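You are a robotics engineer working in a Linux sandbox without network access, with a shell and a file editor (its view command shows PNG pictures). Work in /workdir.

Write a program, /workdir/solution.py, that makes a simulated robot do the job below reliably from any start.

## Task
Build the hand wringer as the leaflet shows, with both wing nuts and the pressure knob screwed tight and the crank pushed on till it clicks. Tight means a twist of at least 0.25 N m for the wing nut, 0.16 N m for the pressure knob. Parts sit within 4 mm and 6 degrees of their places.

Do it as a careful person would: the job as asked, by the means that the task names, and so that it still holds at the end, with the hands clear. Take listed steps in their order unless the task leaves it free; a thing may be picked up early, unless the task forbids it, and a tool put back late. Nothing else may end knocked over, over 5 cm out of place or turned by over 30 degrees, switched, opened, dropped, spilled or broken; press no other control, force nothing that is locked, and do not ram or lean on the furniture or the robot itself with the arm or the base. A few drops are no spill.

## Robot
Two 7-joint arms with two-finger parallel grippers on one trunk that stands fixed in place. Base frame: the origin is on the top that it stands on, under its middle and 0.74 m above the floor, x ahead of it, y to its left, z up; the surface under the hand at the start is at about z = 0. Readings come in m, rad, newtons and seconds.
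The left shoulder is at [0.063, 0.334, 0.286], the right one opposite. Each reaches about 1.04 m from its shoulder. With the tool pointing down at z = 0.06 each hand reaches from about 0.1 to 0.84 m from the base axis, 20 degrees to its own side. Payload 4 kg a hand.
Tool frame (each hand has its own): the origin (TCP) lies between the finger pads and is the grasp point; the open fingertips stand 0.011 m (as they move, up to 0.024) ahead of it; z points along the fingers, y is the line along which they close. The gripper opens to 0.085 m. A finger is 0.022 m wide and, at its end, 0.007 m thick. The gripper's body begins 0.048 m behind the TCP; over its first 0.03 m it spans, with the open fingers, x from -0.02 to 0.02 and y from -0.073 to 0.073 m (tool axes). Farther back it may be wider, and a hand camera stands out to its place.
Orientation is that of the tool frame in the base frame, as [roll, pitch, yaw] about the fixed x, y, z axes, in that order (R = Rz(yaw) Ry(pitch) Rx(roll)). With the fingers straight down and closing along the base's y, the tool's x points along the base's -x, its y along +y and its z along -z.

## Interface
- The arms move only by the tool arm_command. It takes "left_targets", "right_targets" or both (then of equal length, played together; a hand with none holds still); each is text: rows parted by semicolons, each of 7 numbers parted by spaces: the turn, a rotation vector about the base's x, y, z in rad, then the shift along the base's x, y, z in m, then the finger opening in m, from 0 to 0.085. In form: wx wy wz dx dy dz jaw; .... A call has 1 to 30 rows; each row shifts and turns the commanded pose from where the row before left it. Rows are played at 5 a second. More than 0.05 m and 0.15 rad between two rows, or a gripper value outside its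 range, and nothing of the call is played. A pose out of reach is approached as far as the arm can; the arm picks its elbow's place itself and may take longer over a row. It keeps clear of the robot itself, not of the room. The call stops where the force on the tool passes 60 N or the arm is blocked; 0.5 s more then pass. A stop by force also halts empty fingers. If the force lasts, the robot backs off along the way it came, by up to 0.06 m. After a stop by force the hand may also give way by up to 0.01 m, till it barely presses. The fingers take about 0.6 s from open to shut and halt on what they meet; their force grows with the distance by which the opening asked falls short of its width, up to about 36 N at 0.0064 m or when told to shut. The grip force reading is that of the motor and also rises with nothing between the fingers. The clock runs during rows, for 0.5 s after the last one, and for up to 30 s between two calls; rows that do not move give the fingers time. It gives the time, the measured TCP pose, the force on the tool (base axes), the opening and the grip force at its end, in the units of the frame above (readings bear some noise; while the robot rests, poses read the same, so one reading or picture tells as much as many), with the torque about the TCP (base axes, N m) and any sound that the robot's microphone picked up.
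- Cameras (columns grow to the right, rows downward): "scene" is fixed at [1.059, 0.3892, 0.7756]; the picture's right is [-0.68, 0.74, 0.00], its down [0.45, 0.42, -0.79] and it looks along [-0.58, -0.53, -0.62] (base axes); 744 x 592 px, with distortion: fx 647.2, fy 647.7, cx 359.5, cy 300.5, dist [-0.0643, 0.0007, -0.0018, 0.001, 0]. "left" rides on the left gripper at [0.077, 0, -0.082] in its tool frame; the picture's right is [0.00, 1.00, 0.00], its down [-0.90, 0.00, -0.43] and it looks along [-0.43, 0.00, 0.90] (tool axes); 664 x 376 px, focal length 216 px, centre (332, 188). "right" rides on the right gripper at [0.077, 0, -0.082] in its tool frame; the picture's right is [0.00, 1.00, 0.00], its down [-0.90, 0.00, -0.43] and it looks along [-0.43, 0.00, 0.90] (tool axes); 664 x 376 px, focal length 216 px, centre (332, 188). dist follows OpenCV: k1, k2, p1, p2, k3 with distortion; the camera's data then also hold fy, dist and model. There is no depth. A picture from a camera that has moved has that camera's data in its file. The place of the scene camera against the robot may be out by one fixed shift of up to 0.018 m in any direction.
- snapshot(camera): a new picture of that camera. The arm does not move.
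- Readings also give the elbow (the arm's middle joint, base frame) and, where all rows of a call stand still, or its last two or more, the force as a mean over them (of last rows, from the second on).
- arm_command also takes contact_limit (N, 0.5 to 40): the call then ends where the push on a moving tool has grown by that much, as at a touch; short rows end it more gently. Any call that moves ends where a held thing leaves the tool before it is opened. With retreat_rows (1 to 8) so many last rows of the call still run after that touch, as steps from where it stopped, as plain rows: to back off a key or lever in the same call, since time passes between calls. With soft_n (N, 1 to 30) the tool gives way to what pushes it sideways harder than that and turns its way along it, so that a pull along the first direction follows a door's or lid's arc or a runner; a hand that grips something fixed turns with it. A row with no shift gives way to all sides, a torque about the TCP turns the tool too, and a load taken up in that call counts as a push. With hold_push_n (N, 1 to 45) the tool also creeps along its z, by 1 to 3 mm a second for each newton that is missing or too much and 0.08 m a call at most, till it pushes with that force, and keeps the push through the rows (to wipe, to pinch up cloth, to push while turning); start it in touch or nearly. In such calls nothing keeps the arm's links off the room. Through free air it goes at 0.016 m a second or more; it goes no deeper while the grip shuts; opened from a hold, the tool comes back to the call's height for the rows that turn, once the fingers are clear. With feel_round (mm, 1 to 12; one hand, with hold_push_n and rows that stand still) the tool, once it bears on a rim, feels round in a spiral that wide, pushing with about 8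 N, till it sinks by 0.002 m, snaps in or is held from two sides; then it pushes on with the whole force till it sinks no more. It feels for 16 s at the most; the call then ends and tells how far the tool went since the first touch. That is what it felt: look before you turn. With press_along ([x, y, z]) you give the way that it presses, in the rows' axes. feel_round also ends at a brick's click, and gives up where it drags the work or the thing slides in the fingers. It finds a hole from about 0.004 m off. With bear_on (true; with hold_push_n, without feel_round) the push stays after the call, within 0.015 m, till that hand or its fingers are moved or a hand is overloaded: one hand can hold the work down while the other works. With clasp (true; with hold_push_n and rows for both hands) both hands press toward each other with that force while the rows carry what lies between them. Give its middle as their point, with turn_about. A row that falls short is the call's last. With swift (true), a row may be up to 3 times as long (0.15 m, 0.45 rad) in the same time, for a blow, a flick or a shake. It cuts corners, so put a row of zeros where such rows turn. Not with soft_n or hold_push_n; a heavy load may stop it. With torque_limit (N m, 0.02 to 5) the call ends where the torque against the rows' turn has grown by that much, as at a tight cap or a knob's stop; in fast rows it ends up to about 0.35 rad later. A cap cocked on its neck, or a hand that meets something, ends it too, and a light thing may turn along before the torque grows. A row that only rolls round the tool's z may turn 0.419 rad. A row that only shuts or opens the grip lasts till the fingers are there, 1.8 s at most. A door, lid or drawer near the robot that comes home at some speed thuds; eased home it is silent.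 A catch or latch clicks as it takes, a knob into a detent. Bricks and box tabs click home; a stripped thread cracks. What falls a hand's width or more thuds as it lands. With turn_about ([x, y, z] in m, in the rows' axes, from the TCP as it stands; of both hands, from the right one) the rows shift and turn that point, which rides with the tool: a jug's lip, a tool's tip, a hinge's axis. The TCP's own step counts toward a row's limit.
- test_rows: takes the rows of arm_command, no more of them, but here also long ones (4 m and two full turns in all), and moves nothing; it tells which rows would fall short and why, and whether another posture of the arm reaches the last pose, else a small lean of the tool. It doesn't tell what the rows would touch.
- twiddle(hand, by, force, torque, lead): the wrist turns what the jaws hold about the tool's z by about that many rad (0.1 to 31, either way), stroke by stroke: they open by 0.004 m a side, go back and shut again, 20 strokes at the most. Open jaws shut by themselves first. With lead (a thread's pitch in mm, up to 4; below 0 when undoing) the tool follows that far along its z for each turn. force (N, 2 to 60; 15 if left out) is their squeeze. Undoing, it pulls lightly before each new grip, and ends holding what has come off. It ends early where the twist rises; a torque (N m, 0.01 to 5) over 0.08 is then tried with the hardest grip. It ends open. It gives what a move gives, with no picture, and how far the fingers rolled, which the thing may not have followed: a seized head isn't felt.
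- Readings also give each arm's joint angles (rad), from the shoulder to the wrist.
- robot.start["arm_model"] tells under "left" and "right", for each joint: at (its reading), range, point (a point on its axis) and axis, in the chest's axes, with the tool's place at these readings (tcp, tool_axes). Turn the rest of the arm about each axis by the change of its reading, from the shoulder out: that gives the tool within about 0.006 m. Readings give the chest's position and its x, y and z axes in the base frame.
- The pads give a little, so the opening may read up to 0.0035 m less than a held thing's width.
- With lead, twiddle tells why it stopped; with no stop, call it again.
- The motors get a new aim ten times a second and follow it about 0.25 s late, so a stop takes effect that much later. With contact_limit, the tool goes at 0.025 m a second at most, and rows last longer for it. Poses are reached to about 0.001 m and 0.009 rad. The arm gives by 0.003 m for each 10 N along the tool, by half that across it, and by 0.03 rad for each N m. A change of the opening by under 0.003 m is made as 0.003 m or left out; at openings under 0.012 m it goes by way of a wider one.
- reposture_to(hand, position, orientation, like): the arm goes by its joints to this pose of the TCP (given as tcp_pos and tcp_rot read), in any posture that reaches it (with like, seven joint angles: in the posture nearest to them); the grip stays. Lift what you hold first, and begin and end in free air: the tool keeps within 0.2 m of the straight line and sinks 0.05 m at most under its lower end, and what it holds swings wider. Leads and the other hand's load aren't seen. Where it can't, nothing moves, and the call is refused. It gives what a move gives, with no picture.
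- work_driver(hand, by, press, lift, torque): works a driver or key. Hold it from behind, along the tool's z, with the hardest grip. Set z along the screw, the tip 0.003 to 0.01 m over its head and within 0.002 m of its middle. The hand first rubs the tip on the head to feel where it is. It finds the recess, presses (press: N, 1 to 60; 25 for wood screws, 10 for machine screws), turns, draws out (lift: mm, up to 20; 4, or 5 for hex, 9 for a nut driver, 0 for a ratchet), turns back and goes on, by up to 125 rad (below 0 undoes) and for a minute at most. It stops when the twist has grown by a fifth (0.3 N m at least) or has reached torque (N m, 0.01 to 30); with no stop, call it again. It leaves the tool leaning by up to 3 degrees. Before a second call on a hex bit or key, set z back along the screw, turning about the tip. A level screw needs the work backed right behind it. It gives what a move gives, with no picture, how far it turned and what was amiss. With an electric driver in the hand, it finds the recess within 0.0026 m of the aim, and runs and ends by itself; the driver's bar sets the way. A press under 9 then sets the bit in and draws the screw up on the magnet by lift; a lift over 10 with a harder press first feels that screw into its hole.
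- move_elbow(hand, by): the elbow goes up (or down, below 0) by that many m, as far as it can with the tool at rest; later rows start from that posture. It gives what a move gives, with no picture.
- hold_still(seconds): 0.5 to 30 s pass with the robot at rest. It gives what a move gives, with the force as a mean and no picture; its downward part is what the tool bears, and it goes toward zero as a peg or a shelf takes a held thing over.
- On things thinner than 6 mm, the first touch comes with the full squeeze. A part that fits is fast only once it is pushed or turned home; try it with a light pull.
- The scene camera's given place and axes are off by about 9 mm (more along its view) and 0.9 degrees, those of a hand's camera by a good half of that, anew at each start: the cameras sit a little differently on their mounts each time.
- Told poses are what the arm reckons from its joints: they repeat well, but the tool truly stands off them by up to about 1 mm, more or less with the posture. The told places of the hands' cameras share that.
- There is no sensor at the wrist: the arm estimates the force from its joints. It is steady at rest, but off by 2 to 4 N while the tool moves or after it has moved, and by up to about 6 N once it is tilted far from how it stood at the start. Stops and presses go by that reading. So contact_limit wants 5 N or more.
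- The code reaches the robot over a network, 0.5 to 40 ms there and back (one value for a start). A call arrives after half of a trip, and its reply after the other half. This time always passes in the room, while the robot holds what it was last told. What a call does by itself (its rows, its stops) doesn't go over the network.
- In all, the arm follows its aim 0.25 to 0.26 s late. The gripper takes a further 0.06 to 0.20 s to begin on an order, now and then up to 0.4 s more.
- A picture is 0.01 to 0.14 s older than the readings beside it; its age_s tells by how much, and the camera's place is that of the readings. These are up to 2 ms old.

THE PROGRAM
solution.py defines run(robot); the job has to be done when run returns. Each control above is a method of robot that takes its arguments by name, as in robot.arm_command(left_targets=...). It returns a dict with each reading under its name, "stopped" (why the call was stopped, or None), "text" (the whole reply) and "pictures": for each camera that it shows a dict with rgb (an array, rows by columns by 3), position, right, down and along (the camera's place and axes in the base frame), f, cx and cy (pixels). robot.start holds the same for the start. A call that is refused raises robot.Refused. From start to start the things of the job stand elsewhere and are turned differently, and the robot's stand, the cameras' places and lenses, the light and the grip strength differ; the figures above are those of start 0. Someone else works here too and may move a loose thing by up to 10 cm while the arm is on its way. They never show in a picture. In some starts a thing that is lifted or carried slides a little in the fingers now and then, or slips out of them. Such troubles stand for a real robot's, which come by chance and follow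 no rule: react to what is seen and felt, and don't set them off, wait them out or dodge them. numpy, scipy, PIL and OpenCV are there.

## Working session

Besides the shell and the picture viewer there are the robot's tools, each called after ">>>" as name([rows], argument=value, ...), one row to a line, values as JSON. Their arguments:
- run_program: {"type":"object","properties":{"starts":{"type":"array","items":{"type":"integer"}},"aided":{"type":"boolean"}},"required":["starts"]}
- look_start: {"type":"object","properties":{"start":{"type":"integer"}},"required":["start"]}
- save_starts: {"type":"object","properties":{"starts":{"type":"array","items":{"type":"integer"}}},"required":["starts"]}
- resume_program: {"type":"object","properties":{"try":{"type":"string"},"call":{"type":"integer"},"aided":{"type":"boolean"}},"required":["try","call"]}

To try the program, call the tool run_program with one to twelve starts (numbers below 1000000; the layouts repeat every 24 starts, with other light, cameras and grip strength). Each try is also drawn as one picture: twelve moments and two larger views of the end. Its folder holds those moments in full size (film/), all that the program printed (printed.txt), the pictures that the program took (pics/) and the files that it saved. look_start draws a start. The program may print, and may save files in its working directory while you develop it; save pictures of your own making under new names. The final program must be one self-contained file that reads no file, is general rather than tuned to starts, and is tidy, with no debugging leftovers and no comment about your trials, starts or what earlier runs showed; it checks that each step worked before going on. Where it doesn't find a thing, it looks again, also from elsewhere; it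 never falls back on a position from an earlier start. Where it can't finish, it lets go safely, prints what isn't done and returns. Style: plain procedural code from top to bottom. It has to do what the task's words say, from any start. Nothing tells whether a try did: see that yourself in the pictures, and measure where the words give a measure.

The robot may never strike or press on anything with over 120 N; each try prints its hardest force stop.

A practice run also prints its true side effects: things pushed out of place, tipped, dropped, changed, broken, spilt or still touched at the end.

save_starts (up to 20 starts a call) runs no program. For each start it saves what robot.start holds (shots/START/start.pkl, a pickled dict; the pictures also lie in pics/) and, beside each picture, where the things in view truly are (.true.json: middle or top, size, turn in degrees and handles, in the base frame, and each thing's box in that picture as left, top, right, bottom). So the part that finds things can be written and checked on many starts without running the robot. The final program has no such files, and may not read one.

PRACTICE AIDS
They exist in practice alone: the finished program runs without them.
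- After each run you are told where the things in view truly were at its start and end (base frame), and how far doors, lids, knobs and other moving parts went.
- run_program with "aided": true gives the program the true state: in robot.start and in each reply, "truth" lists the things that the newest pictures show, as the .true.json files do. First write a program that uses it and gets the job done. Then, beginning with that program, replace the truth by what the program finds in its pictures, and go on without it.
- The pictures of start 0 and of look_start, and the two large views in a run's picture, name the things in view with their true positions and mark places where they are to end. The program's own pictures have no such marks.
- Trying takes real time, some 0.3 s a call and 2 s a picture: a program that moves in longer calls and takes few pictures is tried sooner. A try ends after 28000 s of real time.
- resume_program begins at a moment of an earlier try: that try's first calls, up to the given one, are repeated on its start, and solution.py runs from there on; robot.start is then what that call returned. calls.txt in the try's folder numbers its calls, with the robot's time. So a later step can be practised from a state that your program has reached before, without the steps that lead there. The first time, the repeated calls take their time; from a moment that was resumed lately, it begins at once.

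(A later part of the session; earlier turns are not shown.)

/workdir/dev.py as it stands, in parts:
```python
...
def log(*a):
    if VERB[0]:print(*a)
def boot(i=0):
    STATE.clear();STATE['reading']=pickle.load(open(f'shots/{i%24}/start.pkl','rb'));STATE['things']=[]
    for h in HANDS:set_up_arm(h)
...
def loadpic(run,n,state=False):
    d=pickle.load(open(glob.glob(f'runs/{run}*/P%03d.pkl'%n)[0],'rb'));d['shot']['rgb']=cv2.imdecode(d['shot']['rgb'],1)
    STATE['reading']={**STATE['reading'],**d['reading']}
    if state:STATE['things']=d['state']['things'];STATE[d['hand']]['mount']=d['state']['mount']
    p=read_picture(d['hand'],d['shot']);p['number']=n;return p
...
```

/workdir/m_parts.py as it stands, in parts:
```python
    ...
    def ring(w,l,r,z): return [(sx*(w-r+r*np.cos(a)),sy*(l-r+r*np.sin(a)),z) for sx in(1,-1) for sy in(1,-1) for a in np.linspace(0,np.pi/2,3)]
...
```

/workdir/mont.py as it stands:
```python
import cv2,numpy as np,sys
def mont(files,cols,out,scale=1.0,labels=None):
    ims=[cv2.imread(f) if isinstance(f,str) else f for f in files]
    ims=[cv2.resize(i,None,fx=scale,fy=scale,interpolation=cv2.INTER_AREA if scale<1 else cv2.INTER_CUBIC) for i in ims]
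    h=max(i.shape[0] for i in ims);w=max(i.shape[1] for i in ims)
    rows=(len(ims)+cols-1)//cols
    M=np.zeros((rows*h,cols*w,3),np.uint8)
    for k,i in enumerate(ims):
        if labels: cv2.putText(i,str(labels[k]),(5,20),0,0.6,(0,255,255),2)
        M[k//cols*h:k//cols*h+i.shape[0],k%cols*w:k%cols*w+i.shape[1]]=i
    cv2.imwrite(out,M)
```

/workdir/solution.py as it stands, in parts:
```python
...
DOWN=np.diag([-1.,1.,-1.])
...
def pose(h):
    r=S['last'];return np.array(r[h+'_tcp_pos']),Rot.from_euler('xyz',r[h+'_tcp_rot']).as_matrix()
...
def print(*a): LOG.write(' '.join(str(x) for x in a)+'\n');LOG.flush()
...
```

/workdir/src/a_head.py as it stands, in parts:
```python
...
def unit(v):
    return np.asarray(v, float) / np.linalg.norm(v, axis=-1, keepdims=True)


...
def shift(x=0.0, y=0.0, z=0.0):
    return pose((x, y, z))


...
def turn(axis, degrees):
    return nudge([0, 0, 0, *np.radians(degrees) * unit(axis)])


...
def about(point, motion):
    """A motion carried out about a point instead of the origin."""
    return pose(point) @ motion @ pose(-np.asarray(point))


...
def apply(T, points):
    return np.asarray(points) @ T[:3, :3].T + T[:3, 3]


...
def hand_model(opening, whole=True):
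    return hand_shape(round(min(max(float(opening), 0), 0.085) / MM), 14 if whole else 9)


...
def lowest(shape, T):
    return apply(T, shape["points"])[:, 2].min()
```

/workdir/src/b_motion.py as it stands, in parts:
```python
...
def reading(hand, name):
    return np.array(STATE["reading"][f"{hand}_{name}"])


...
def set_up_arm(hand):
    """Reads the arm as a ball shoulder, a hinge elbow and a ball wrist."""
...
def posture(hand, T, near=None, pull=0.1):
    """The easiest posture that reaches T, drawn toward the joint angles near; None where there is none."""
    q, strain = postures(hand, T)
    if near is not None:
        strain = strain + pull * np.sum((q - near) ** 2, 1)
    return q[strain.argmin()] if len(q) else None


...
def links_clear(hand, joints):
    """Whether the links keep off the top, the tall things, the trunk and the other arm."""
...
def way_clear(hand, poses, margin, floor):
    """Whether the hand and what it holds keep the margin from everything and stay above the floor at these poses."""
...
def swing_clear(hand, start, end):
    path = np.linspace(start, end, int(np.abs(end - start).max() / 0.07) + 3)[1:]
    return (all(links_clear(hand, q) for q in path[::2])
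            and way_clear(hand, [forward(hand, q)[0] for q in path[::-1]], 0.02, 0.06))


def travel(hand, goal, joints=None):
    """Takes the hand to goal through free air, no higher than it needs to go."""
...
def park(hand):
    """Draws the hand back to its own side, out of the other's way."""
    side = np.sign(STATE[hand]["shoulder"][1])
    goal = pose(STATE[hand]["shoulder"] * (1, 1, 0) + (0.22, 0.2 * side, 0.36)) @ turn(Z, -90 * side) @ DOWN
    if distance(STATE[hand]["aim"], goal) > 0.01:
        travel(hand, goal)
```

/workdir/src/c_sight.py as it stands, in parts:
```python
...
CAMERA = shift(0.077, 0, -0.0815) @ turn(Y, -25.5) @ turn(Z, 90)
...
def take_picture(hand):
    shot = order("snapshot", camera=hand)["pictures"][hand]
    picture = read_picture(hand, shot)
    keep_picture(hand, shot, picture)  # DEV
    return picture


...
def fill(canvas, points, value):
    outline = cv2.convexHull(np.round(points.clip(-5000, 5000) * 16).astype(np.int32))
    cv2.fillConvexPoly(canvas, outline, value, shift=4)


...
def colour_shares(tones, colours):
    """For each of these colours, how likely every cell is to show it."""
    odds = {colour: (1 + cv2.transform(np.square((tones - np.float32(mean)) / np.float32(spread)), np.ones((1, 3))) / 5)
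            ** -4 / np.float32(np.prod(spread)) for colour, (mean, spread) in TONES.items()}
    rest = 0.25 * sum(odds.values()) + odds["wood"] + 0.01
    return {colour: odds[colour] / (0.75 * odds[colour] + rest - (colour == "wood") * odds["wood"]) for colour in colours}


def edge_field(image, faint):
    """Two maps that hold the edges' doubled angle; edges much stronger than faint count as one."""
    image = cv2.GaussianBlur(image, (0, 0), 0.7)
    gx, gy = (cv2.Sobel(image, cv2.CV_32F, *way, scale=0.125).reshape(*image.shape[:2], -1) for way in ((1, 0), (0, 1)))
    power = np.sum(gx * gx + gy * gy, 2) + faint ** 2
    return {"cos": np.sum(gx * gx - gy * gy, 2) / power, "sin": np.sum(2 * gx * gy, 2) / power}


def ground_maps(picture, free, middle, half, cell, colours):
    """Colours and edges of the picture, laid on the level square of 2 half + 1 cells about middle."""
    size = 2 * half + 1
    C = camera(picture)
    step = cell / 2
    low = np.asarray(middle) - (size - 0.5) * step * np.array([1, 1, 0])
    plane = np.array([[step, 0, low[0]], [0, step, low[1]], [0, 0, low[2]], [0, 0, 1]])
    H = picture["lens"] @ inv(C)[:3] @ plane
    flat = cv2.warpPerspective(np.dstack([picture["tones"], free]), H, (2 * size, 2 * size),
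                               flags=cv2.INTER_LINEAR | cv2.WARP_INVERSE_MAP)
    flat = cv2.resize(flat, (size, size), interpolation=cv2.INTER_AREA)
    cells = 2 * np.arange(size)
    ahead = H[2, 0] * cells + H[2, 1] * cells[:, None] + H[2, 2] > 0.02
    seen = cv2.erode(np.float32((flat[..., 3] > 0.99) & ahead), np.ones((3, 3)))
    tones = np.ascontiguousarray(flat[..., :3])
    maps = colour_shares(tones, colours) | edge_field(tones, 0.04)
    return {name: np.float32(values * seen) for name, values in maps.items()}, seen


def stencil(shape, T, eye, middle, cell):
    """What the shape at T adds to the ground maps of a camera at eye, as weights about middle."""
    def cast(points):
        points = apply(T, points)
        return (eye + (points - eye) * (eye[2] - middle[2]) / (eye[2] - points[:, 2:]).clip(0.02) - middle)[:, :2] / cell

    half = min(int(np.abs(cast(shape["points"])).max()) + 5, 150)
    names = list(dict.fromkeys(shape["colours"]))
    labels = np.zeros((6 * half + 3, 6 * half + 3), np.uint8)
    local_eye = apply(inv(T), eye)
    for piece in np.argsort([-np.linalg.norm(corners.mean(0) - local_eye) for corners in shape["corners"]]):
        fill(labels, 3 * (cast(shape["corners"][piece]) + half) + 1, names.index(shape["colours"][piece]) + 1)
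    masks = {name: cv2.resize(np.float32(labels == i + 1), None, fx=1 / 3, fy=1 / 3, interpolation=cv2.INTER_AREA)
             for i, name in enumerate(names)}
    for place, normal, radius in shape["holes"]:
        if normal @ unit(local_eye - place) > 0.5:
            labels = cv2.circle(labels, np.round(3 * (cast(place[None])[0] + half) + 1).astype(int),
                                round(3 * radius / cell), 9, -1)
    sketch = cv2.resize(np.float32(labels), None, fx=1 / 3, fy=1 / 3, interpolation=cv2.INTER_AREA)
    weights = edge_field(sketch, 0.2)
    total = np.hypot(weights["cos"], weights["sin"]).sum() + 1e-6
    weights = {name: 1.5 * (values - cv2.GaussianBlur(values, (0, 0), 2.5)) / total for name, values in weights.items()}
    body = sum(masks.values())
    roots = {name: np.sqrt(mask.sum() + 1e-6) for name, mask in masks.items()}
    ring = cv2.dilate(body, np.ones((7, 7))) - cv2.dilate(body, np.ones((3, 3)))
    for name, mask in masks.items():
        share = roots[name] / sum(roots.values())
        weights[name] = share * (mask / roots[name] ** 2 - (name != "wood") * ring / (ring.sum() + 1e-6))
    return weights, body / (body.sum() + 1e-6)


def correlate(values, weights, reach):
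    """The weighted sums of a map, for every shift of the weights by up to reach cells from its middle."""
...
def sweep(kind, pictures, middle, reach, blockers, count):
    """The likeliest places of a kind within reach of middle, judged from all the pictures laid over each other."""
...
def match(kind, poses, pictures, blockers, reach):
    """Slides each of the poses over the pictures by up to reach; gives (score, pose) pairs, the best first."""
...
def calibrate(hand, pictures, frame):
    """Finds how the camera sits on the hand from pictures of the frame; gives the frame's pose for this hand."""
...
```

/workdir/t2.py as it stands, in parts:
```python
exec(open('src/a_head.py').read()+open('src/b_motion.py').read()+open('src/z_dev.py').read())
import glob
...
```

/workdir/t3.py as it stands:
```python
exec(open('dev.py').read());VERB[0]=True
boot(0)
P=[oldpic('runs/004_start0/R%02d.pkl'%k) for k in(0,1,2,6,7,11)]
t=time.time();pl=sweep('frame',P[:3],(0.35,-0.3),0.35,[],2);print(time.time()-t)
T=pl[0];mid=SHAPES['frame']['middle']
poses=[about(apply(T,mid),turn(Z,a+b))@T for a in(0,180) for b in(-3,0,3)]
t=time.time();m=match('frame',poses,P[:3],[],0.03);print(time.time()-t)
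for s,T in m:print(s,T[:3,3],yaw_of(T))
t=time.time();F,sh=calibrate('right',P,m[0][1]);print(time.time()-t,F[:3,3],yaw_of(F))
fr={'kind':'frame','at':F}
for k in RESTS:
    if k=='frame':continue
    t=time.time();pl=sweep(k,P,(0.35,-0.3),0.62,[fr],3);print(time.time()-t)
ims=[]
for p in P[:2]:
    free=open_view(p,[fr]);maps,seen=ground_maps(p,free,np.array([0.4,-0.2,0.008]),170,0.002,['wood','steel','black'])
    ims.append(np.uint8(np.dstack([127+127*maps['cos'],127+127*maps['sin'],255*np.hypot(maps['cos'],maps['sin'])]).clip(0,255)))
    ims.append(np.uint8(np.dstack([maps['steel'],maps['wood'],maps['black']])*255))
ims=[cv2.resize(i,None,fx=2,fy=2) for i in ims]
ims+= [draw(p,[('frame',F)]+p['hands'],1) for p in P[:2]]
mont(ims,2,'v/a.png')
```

View /workdir/v/a.png

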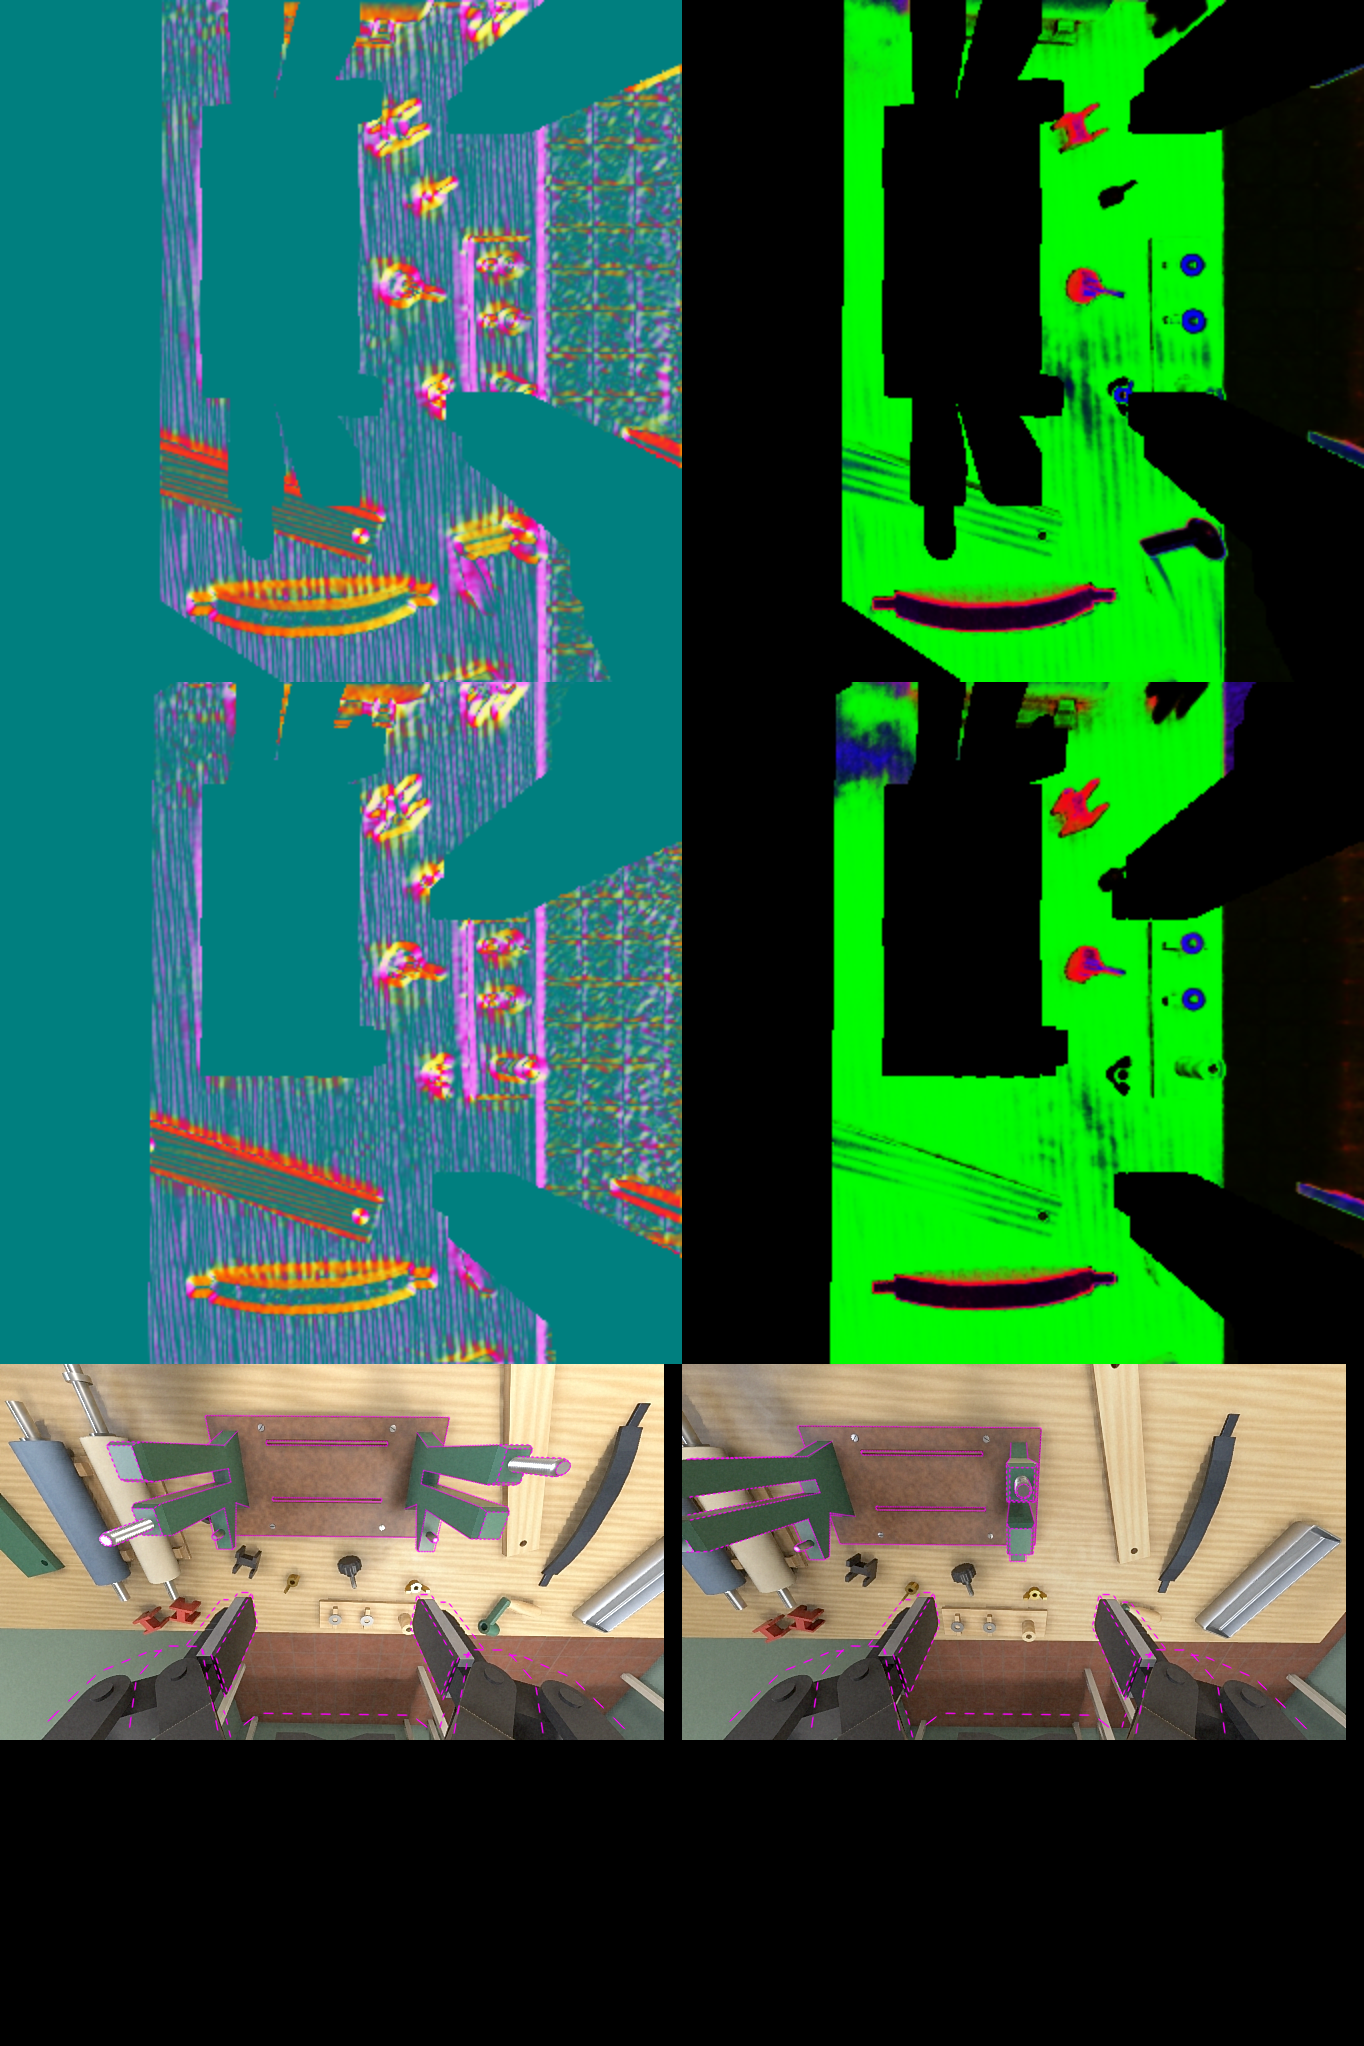

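```bash
cd /workdir && python3 - <<'EOF'
s=open('src/c_sight.py').read()
old=s[s.index('    labels = np.zeros((6 * half'):s.index('    total = np.hypot(weights')]
new='''    labels, sketch = np.zeros((2, 6 * half + 3, 6 * half + 3), np.uint8)
    local_eye = apply(inv(T), eye)
    for piece in np.argsort([-np.linalg.norm(corners.mean(0) - local_eye) for corners in shape["corners"]]):
        outline, name = 3 * (cast(shape["corners"][piece]) + half) + 1, shape["colours"][piece]
        fill(labels, outline, names.index(name) + 1)
        fill(sketch, outline, names.index(name) + 1 + int(piece) * (name == "wood"))
    spots = np.zeros((2 * half + 1,) * 2, np.float32)
    for place, normal, radius in shape["holes"]:
        if normal @ unit(local_eye - place) > 0.5:
            spot = cast(place[None])[0] + half
            cv2.circle(sketch, np.round(3 * spot + 1).astype(int), round(3 * radius / cell), 9, -1)
            cv2.circle(spots, np.round(spot).astype(int), 1, 1, -1)

    def shrink(canvas):
        return cv2.resize(np.float32(canvas), spots.shape, interpolation=cv2.INTER_AREA)

    masks = {name: shrink(labels == i + 1) for i, name in enumerate(names)}
    weights = edge_field(shrink(sketch), 0.2)
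'''
s=s.replace(old,new)
s=s.replace('''        weights[name] = share * (mask / roots[name] ** 2 - (name != "wood") * ring / (ring.sum() + 1e-6))
''','''        weights[name] = share * (mask / roots[name] ** 2 - (name != "wood") * ring / (ring.sum() + 1e-6))
    if names == ["wood"]:
        weights["wood"] *= 0.5
        weights["spot"] = 0.5 * spots / (spots.sum() + 1e-6)
''')
s=s.replace('''    maps = colour_shares(tones, colours) | edge_field(tones, 0.04)
''','''    maps = colour_shares(tones, colours) | edge_field(tones, 0.04)
    if colours == {"wood"}:
        disc = cv2.getStructuringElement(cv2.MORPH_ELLIPSE, (2 * round(0.007 / cell) + 1,) * 2)
        dark = cv2.morphologyEx(tones[..., 2], cv2.MORPH_BLACKHAT, disc)
        maps["spot"] = (2.5 * (dark - 1.5 * cv2.GaussianBlur(dark, (0, 0), 0.008 / cell))).clip(0, 1)
''')
open('src/c_sight.py','w').write(s)
s=open('src/b_motion.py').read()
s=s.replace('path[::-1]], 0.02, 0.06))','path[::-1]], 0.02, STATE["floor"]))')
open('src/b_motion.py','w').write(s)
EOF
cat > src/d_survey.py <<'EOF'


# ---------------------------------------------------------------- looking about

def view_pose(target, far, heading, slant):
    """The tool's pose at which the camera sees target from so far, so many degrees off the upright."""
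    return (pose(target) @ turn(Z, heading) @ turn(Y, -slant) @ shift(z=far) @ turn(Y, 13.5) @ DOWN
            @ pose(-CAMERA[:3, 3]))


def can_stand(hand, T, margin=0.02):
    """The posture for T if the hand has room there, else None."""
    joints = posture(hand, T, reading(hand, "joint angles"))
    return joints if joints is not None and links_clear(hand, joints) and way_clear(hand, [T], margin, 0.01) else None


def look_from(hand, poses):
    """Takes a picture from the first of these poses that the hand can get to; gives a list of one picture or none."""
    for T in poses:
        joints = can_stand(hand, T)
        if joints is not None and lowest(hand_model(STATE[hand]["jaw"]), T) > STATE["floor"]:
            travel(hand, T, joints)
            return [take_picture(hand)]
    return []


def look_down(hand, target, far, headings, slant=13.5):
    """Takes a picture of a place, from as nearly above it as the arm allows."""
    toward = unit((STATE[hand]["shoulder"] - target) * (1, 1, 0))
    return look_from(hand, [view_pose(target + step * toward, far, heading, slant)
                            for step in (0, 0.04, -0.04, 0.08, -0.08, 0.12, 0.18, 0.24, 0.32) for heading in headings])


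def heading_of(direction):
    return np.degrees(np.arctan2(direction[1], direction[0]))


def find_frame():
    """Seeks the wringer's frame in front of the robot; gives its rough pose and the pictures taken."""
    pictures = []
    for x, y in ((0.35, -0.38), (0.35, -0.2), (0.55, -0.3), (0.35, -0.6), (0.35, 0), (0.2, -0.4)):
        pictures += look_down("right", np.array([x, y, 0]), 0.44, (90, 120, 60))
        if len(pictures) < 2:
            continue
        found = []
        for T in sweep("frame", pictures, (0.4, -0.25), 0.45, [], 2):
            middle = apply(T, SHAPES["frame"]["middle"])
            poses = [about(middle, turn(Z, half + yaw)) @ T for half in (0, 180) for yaw in (-4, -2, 0, 2, 4)]
            found += match("frame", poses, pictures, [], 0.04)
        score, T = max(found, key=lambda pair: pair[0])
        log("frame", score, T[:3, 3], heading_of(T[:3, 0]))  # DEV
        if score > 0.6:
            return T, pictures
    raise RuntimeError("the wringer's frame wasn't found")


def survey():
    """Finds the frame, calibrates both hand cameras on it and takes pictures of the whole top."""
    park("left")
    rough, pictures = find_frame()
    frame = {"kind": "frame", "at": rough}
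    STATE["things"].append(frame)
    front = heading_of(rough[:3, 0])
    for hand, side in (("right", -1), ("left", 1)):
        views = []
        for heading, slant in ((0, 0), (90, 25), (180, 10), (270, 25)):
            heading = front + 90 - side * heading + 180 * (side > 0)
            views += look_down(hand, apply(rough, (0.012, 0, 0.05)), 0.34, (heading, heading + 20, heading - 20), slant)
        STATE[hand]["frame"], share = calibrate(hand, views, frame["at"])
        if share < 0.5:
            raise RuntimeError(f"the {hand} camera couldn't be calibrated")
        frame["at"] = STATE["right"]["frame"]
        for x, y in ((0.18, 0.1), (0.16, 0.3), (0.08, 0.48), (-0.05, 0.27)):
            heading = front + 90 * side
            views += look_down(hand, apply(rough, (x, side * y, 0)), 0.4, (heading, heading + 30, heading - 30))
        pictures += views
        park(hand)
    return pictures
EOF
cat > src/y_run.py <<'EOF'


def run(robot):
    STATE.clear()
    STATE.update(robot=robot, reading=robot.start, things=[], floor=0.255)
    for hand in HANDS:
        set_up_arm(hand)
    survey()
    print("done", STATE["reading"]["clock"], time.process_time())
EOF
cat > build.sh <<'EOF'
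#!/bin/bash
cd /workdir
if [ "$1" = final ]; then cat src/[a-y]_*.py | grep -v '# DEV$' > solution.py; else cat src/*.py > solution.py; fi
python3 -c "import ast;ast.parse(open('solution.py').read())" && wc -l solution.py
EOF
chmod +x build.sh; ./build.sh; python3 t3.py | grep -E 'rack|board'
```

```text
959 solution.py
  sweep rack 1.02 [ 0.227 -0.024  0.017]
  sweep rack 1.01 [ 0.149 -0.054  0.017]
  sweep rack 1.01 [ 0.365 -0.027  0.017]
  sweep feed board 1.09 [ 0.311 -0.042  0.005]
  sweep feed board 0.85 [ 0.221 -0.189  0.005]
  sweep feed board 0.84 [ 0.5   -0.243  0.005]
```

>>> run_program(starts=[24])

```text
start 24: the program ran to its end; ended at 99 s after 44 calls; force stops 0; side effects: none; picture: runs/006_start24/film.png
truly, at the start (base frame, m): drip pan middle [0.475, 0.198, 0.011], turned 157.0 degrees; lower bearing middle [0.453, -0.41, 0.013], turned 70.0 degrees; upper bearing middle [0.57, -0.595, 0.013], turned 24.0 degrees; lower bearing middle [0.368, -0.457, 0.013], turned -27.0 degrees; upper bearing middle [0.548, -0.531, 0.013], turned 165.0 degrees; lower roller middle [0.364, -0.537, 0.026], turned 93.0 degrees; upper roller middle [0.385, -0.616, 0.026], turned 93.0 degrees; leaf spring middle [0.373, 0.064, 0.01], turned 178.0 degrees; top bar middle [0.356, -0.771, 0.01], turned 15.0 degrees; wringer washer middle [0.559, -0.277, 0.017], turned 89.0 degrees; wringer washer middle [0.56, -0.223, 0.017], turned 89.0 degrees; feed board middle [0.312, -0.044, 0.006], turned -162.0 degrees; wing nut middle [0.497, -0.148, 0.011], turned 93.0 degrees; wing nut middle [0.49, -0.345, 0.011], turned 140.0 degrees; pressure knob middle [0.47, -0.253, 0.017], turned 14.0 degrees; wringer crank middle [0.56, 0.022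, 0.012], turned 163.0 degrees
truly, at the end (base frame, m): drip pan middle [0.475, 0.198, 0.011], turned 157.0 degrees; lower bearing middle [0.453, -0.41, 0.013], turned 70.0 degrees; upper bearing middle [0.57, -0.595, 0.013], turned 24.0 degrees; lower bearing middle [0.368, -0.457, 0.013], turned -27.0 degrees; upper bearing middle [0.548, -0.531, 0.013], turned 165.0 degrees; lower roller middle [0.364, -0.537, 0.026], turned 93.0 degrees; upper roller middle [0.385, -0.616, 0.026], turned 93.0 degrees; leaf spring middle [0.373, 0.064, 0.01], turned 178.0 degrees; top bar middle [0.356, -0.771, 0.01], turned 15.0 degrees; wringer washer middle [0.559, -0.277, 0.017], turned 89.0 degrees; wringer washer middle [0.56, -0.223, 0.017], turned 89.0 degrees; feed board middle [0.312, -0.044, 0.006], turned -162.0 degrees; wing nut middle [0.497, -0.148, 0.011], turned 93.0 degrees; wing nut middle [0.49, -0.345, 0.011], turned 140.0 degrees; pressure knob middle [0.47, -0.253, 0.017], turned 14.0 degrees; wringer crank middle [0.56, 0.022, 0.012], turned 163.0 degrees
done 98.8 4.116112908
```

```bash
cd /workdir; grep -vE '^(snapshot|reposture_to|arm_command)' runs/006_start24/log.txt | cut -c1-170 | head -70; cat > t4.py <<'EOF'
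exec(open('dev.py').read())
boot(0);run=sys.argv[1]
n=len(glob.glob(f'runs/{run}*/P*.pkl'))
mont([np.ascontiguousarray(loadpic(run,k)['rgb'][:,:,::-1].astype(np.uint8)) for k in range(n)],4,'v/a.png',0.7,list(range(n)))
EOF
python3 t4.py 006
```

```text
route left 0 0 [0.283 0.534 0.36 ]
    left off [ 0.112 -0.171 -0.287] 0.3 q [-0.037  0.239  0.014  1.314 -0.005  1.588  0.84 ] F [-0.4 -1.4 -1.4] w 85.1
    left off [0.1 0.1 0.2] 0.3 q [-0.463 -0.028  0.276  1.716  0.007  1.457 -0.829] F [ 0.5 -0.8  0.3] w 85.1
route right 0 0 [ 0.35  -0.406  0.346]
    right off [ 0.43  -0.222 -0.22 ] 0.1 q [ 0.014  0.054  0.463  1.641 -0.058  1.477 -1.908] F [ 0.2  0.  -0.4] w 85.1
    right off [-0.1   -0.284  0.457] 0.2 q [-0.197 -0.028  0.065  1.759 -0.002  1.408 -1.309] F [ 1.8 -1.2  0.1] w 85.1
picture 0 right cam-aim [-0.146 -0.315 -0.292] cam-tcp [-0.046 -0.031 -0.749]
route right 0 0 [ 0.35  -0.226  0.346]
    right off [-0.2    0.616 -0.143] 0.2 q [ 0.101  0.    -0.239  1.733 -0.002  1.405 -1.911] F [ 0.7 -0.3  0.6] w 85.1
picture 1 right cam-aim [-0.115  0.367 -0.609] cam-tcp [ 0.085 -0.249 -0.466]
  sweep frame 0.93 [ 0.34  -0.295  0.097]
  sweep frame 0.66 [ 0.34  -0.262  0.097]
frame 1.2571545839309692 [ 0.328 -0.295  0.   ] 0.0
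route right 0 0 [ 0.34  -0.239  0.293]
    right off [ 0.3    0.053 -0.277] 0.1 q [ 0.487  0.073 -0.04   1.862  0.211  1.333 -2.162] F [0.9 0.5 0.7] w 85.1
picture 2 right cam-aim [ 0.258 -0.363 -0.921] cam-tcp [-0.042 -0.416 -0.645]
route right 0 0 [ 0.391 -0.295  0.294]
    right off [0.112 0.    0.268] 0.3 q [ 0.051  0.232 -0.042  1.658 -0.01   1.452 -0.094] F [-0.6  0.   0.4] w 85.1
picture 3 right cam-aim [ 0.043 -0.108 -0.189] cam-tcp [-0.07  -0.108 -0.457]
route right 0 0 [ 0.34  -0.308  0.299]
    right off [ 0.1   -0.059  0.314] 0.2 q [-0.059 -0.04  -0.065  1.93  -0.066  1.257  1.587] F [-0.2  0.6  0.8] w 85.1
picture 4 right cam-aim [-0.186 -0.458 -0.703] cam-tcp [-0.286 -0.398 -1.017]
route right 0 0 [ 0.288 -0.295  0.294]
    right off [-0.012 -0.5    0.468] 0.3 q [ 0.625 -0.344  0.274  2.18   0.182  1.115  2.714] F [ 2.7  0.6 -0.8] w 85.1
picture 5 right cam-aim [ 0.098 -0.877 -0.356] cam-tcp [ 0.111 -0.377 -0.824]
calibrated right [4.302 0.651 5.258] [-0.008 -0.002  0.002] [-2.225  4.829 -0.293] [ 0.001 -0.    -0.002] 0.811785394947432
route right 0 0 [ 0.508 -0.379  0.307]
    right off [ 0.5   -0.278  0.152] 0.2 q [-0.12   0.347 -0.012  1.431  0.002  1.365  1.679] F [ 0.  -1.9  0.3] w 85.1
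picture 6 right cam-aim [ 0.326 -0.622 -0.882] cam-tcp [-0.174 -0.344 -1.034]
route right 0 0 [ 0.488 -0.579  0.307]
    right off [-0.3   -0.678  0.052] 0.2 q [-0.538  0.452 -0.01   1.269  0.002  1.421  2.098] F [-0.6 -1.   0.8] w 85.1
picture 7 right cam-aim [-0.311 -0.844 -0.662] cam-tcp [-0.011 -0.166 -0.714]
route right 0 0 [ 0.408 -0.759  0.307]
    right off [-0.2   -0.078 -0.348] 0.3 q [-0.899  0.604 -0.012  1.016  0.003  1.524  2.459] F [ 0.3 -0.1  0. ] w 85.1
picture 8 right cam-aim [ 0.129 -0.749 -1.151] cam-tcp [ 0.329 -0.671 -0.803]
route right 0 0 [ 0.278 -0.549  0.307]
    right off [-0.1   -0.178  0.252] 0.0 q [-0.785  0.016  0.007  1.843 -0.002  1.283  2.365] F [ 1.7 -0.7 -0.7] w 85.1
picture 9 right cam-aim [-0.155 -0.68  -0.635] cam-tcp [-0.055 -0.501 -0.887]
route right 0 0 [ 0.282 -0.535  0.36 ]
    right off [ 0.206 -0.235  0.179] 0.2 q [-0.742  0.003  0.037  1.77  -0.002  1.37   0.784] F [ 0.6 -1.6  0.3] w 85.1
    right off [-0.2 -0.3  0. ] 0.1 q [-0.717 -0.026  0.033  1.716  0.002  1.45  -0.82 ] F [-0.1 -1.4 -1.8] w 85.1
route left 0 0 [ 0.267 -0.186  0.293]
    left off [ 0.39  -0.12  -0.482] 0.3 q [ 0.394  0.41   0.222  1.173 -0.017  1.674 -1.772] F [-1.5 -0.3 -1.6] w 85.1
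    left off [-0.462  0.422  0.023] 0.4 q [ 1.299  0.827  0.208  0.675 -0.052  1.866 -2.724] F [-0.4 -0.7 -1.8] w 85.1
picture 10 left cam-aim [-0.356 -0.444 -0.416] cam-tcp [ 0.106 -0.866 -0.44 ]
route left 0 0 [ 0.356 -0.204  0.294]
    left off [ 0.298 -0.036 -0.032] 0.3 q [ 0.953  0.827 -0.031  0.661 -0.175  1.698 -1.346] F [-0.6  0.  -1.4] w 85.1
picture 11 left cam-aim [ 0.529 -0.551 -0.226] cam-tcp [ 0.231 -0.515 -0.194]
route left 0 0 [ 0.323 -0.246  0.299]
    left off [ 0.375  0.232 -0.186] 0.4 q [ 1.112  0.806 -0.037  0.667 -0.003  1.614  0.429] F [ 0.7  1.4 -1.4] w 85.1
picture 12 left cam-aim [ 0.486 -0.35  -0.317] cam-tcp [ 0.111 -0.582 -0.131]
route left 0 0 [ 0.288 -0.295  0.294]
    left off [-0.212  0.1   -0.432] 0.2 q [ 1.295  0.934 -0.075  0.449  0.26   1.707  1.848] F [-0.7  1.7  0.3] w 85.1
picture 13 left cam-aim [ 0.26  -0.818 -0.845] cam-tcp [ 0.473 -0.918 -0.413]
calibrated left [-4.118 -7.638 -0.224] [ 0.015  0.005 -0.005] [0.502 0.229 0.213] [0.001 0.001 0.006] 0.7085776728021137
route left 0 0 [ 0.456 -0.15   0.307]
    left off [-0.268  0.602 -0.348] 0.3 q [ 0.874  0.827 -0.009  0.595  0.003  1.714  0.688] F [-1.6 -1.1 -0.1] w 85.1
picture 14 left cam-aim [ 0.431 -0.071 -0.511] cam-tcp [ 0.699 -0.673 -0.163]
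route left 0 0 [ 0.488 -0.011  0.307]
    left off [0.3   0.478 0.652] 0.3 q [ 0.654  0.585 -0.028  1.049  0.012  1.504  0.89 ] F [-2.3 -1.1 -0.6] w 85.1
picture 15 left cam-aim [ 0.504 -0.448  0.645] cam-tcp [ 0.204 -0.926 -0.007]
route left 0 0 [0.408 0.169 0.307]
    left off [-0.3   -0.222  0.052] 0.1 q [ 0.414  0.19  -0.021  1.644  0.002  1.306  1.136] F [-0.3  0.1 -0.6] w 85.1
picture 16 left cam-aim [-0.062 -0.893  0.085] cam-tcp [ 0.238 -0.671  0.033]
route left 0 0 [ 0.278 -0.041  0.307]
    left off [-0.2   -0.422  0.252] 0.0 q [ 1.019  0.3   -0.026  1.497  0.009  1.344  0.524] F [-0.9 -1.  -1.2] w 85.1
picture 17 left cam-aim [ 0.153 -1.103  0.264] cam-tcp [ 0.353 -0.681  0.012]
route left 0 0 [0.283 0.534 0.36 ]
    left off [0.205 0.609 0.1  ] 0.2 q [ 0.154  0.14   0.024  1.6   -0.002  1.403 -0.134] F [0.8 0.3 0.6] w 85.1
    left off [-0.8  0.2  0.3] 0.3 q [-0.438 -0.033  0.302  1.719  0.005  1.454 -0.829] F [ 0.8 -0.5 -0.2] w 85.1
```

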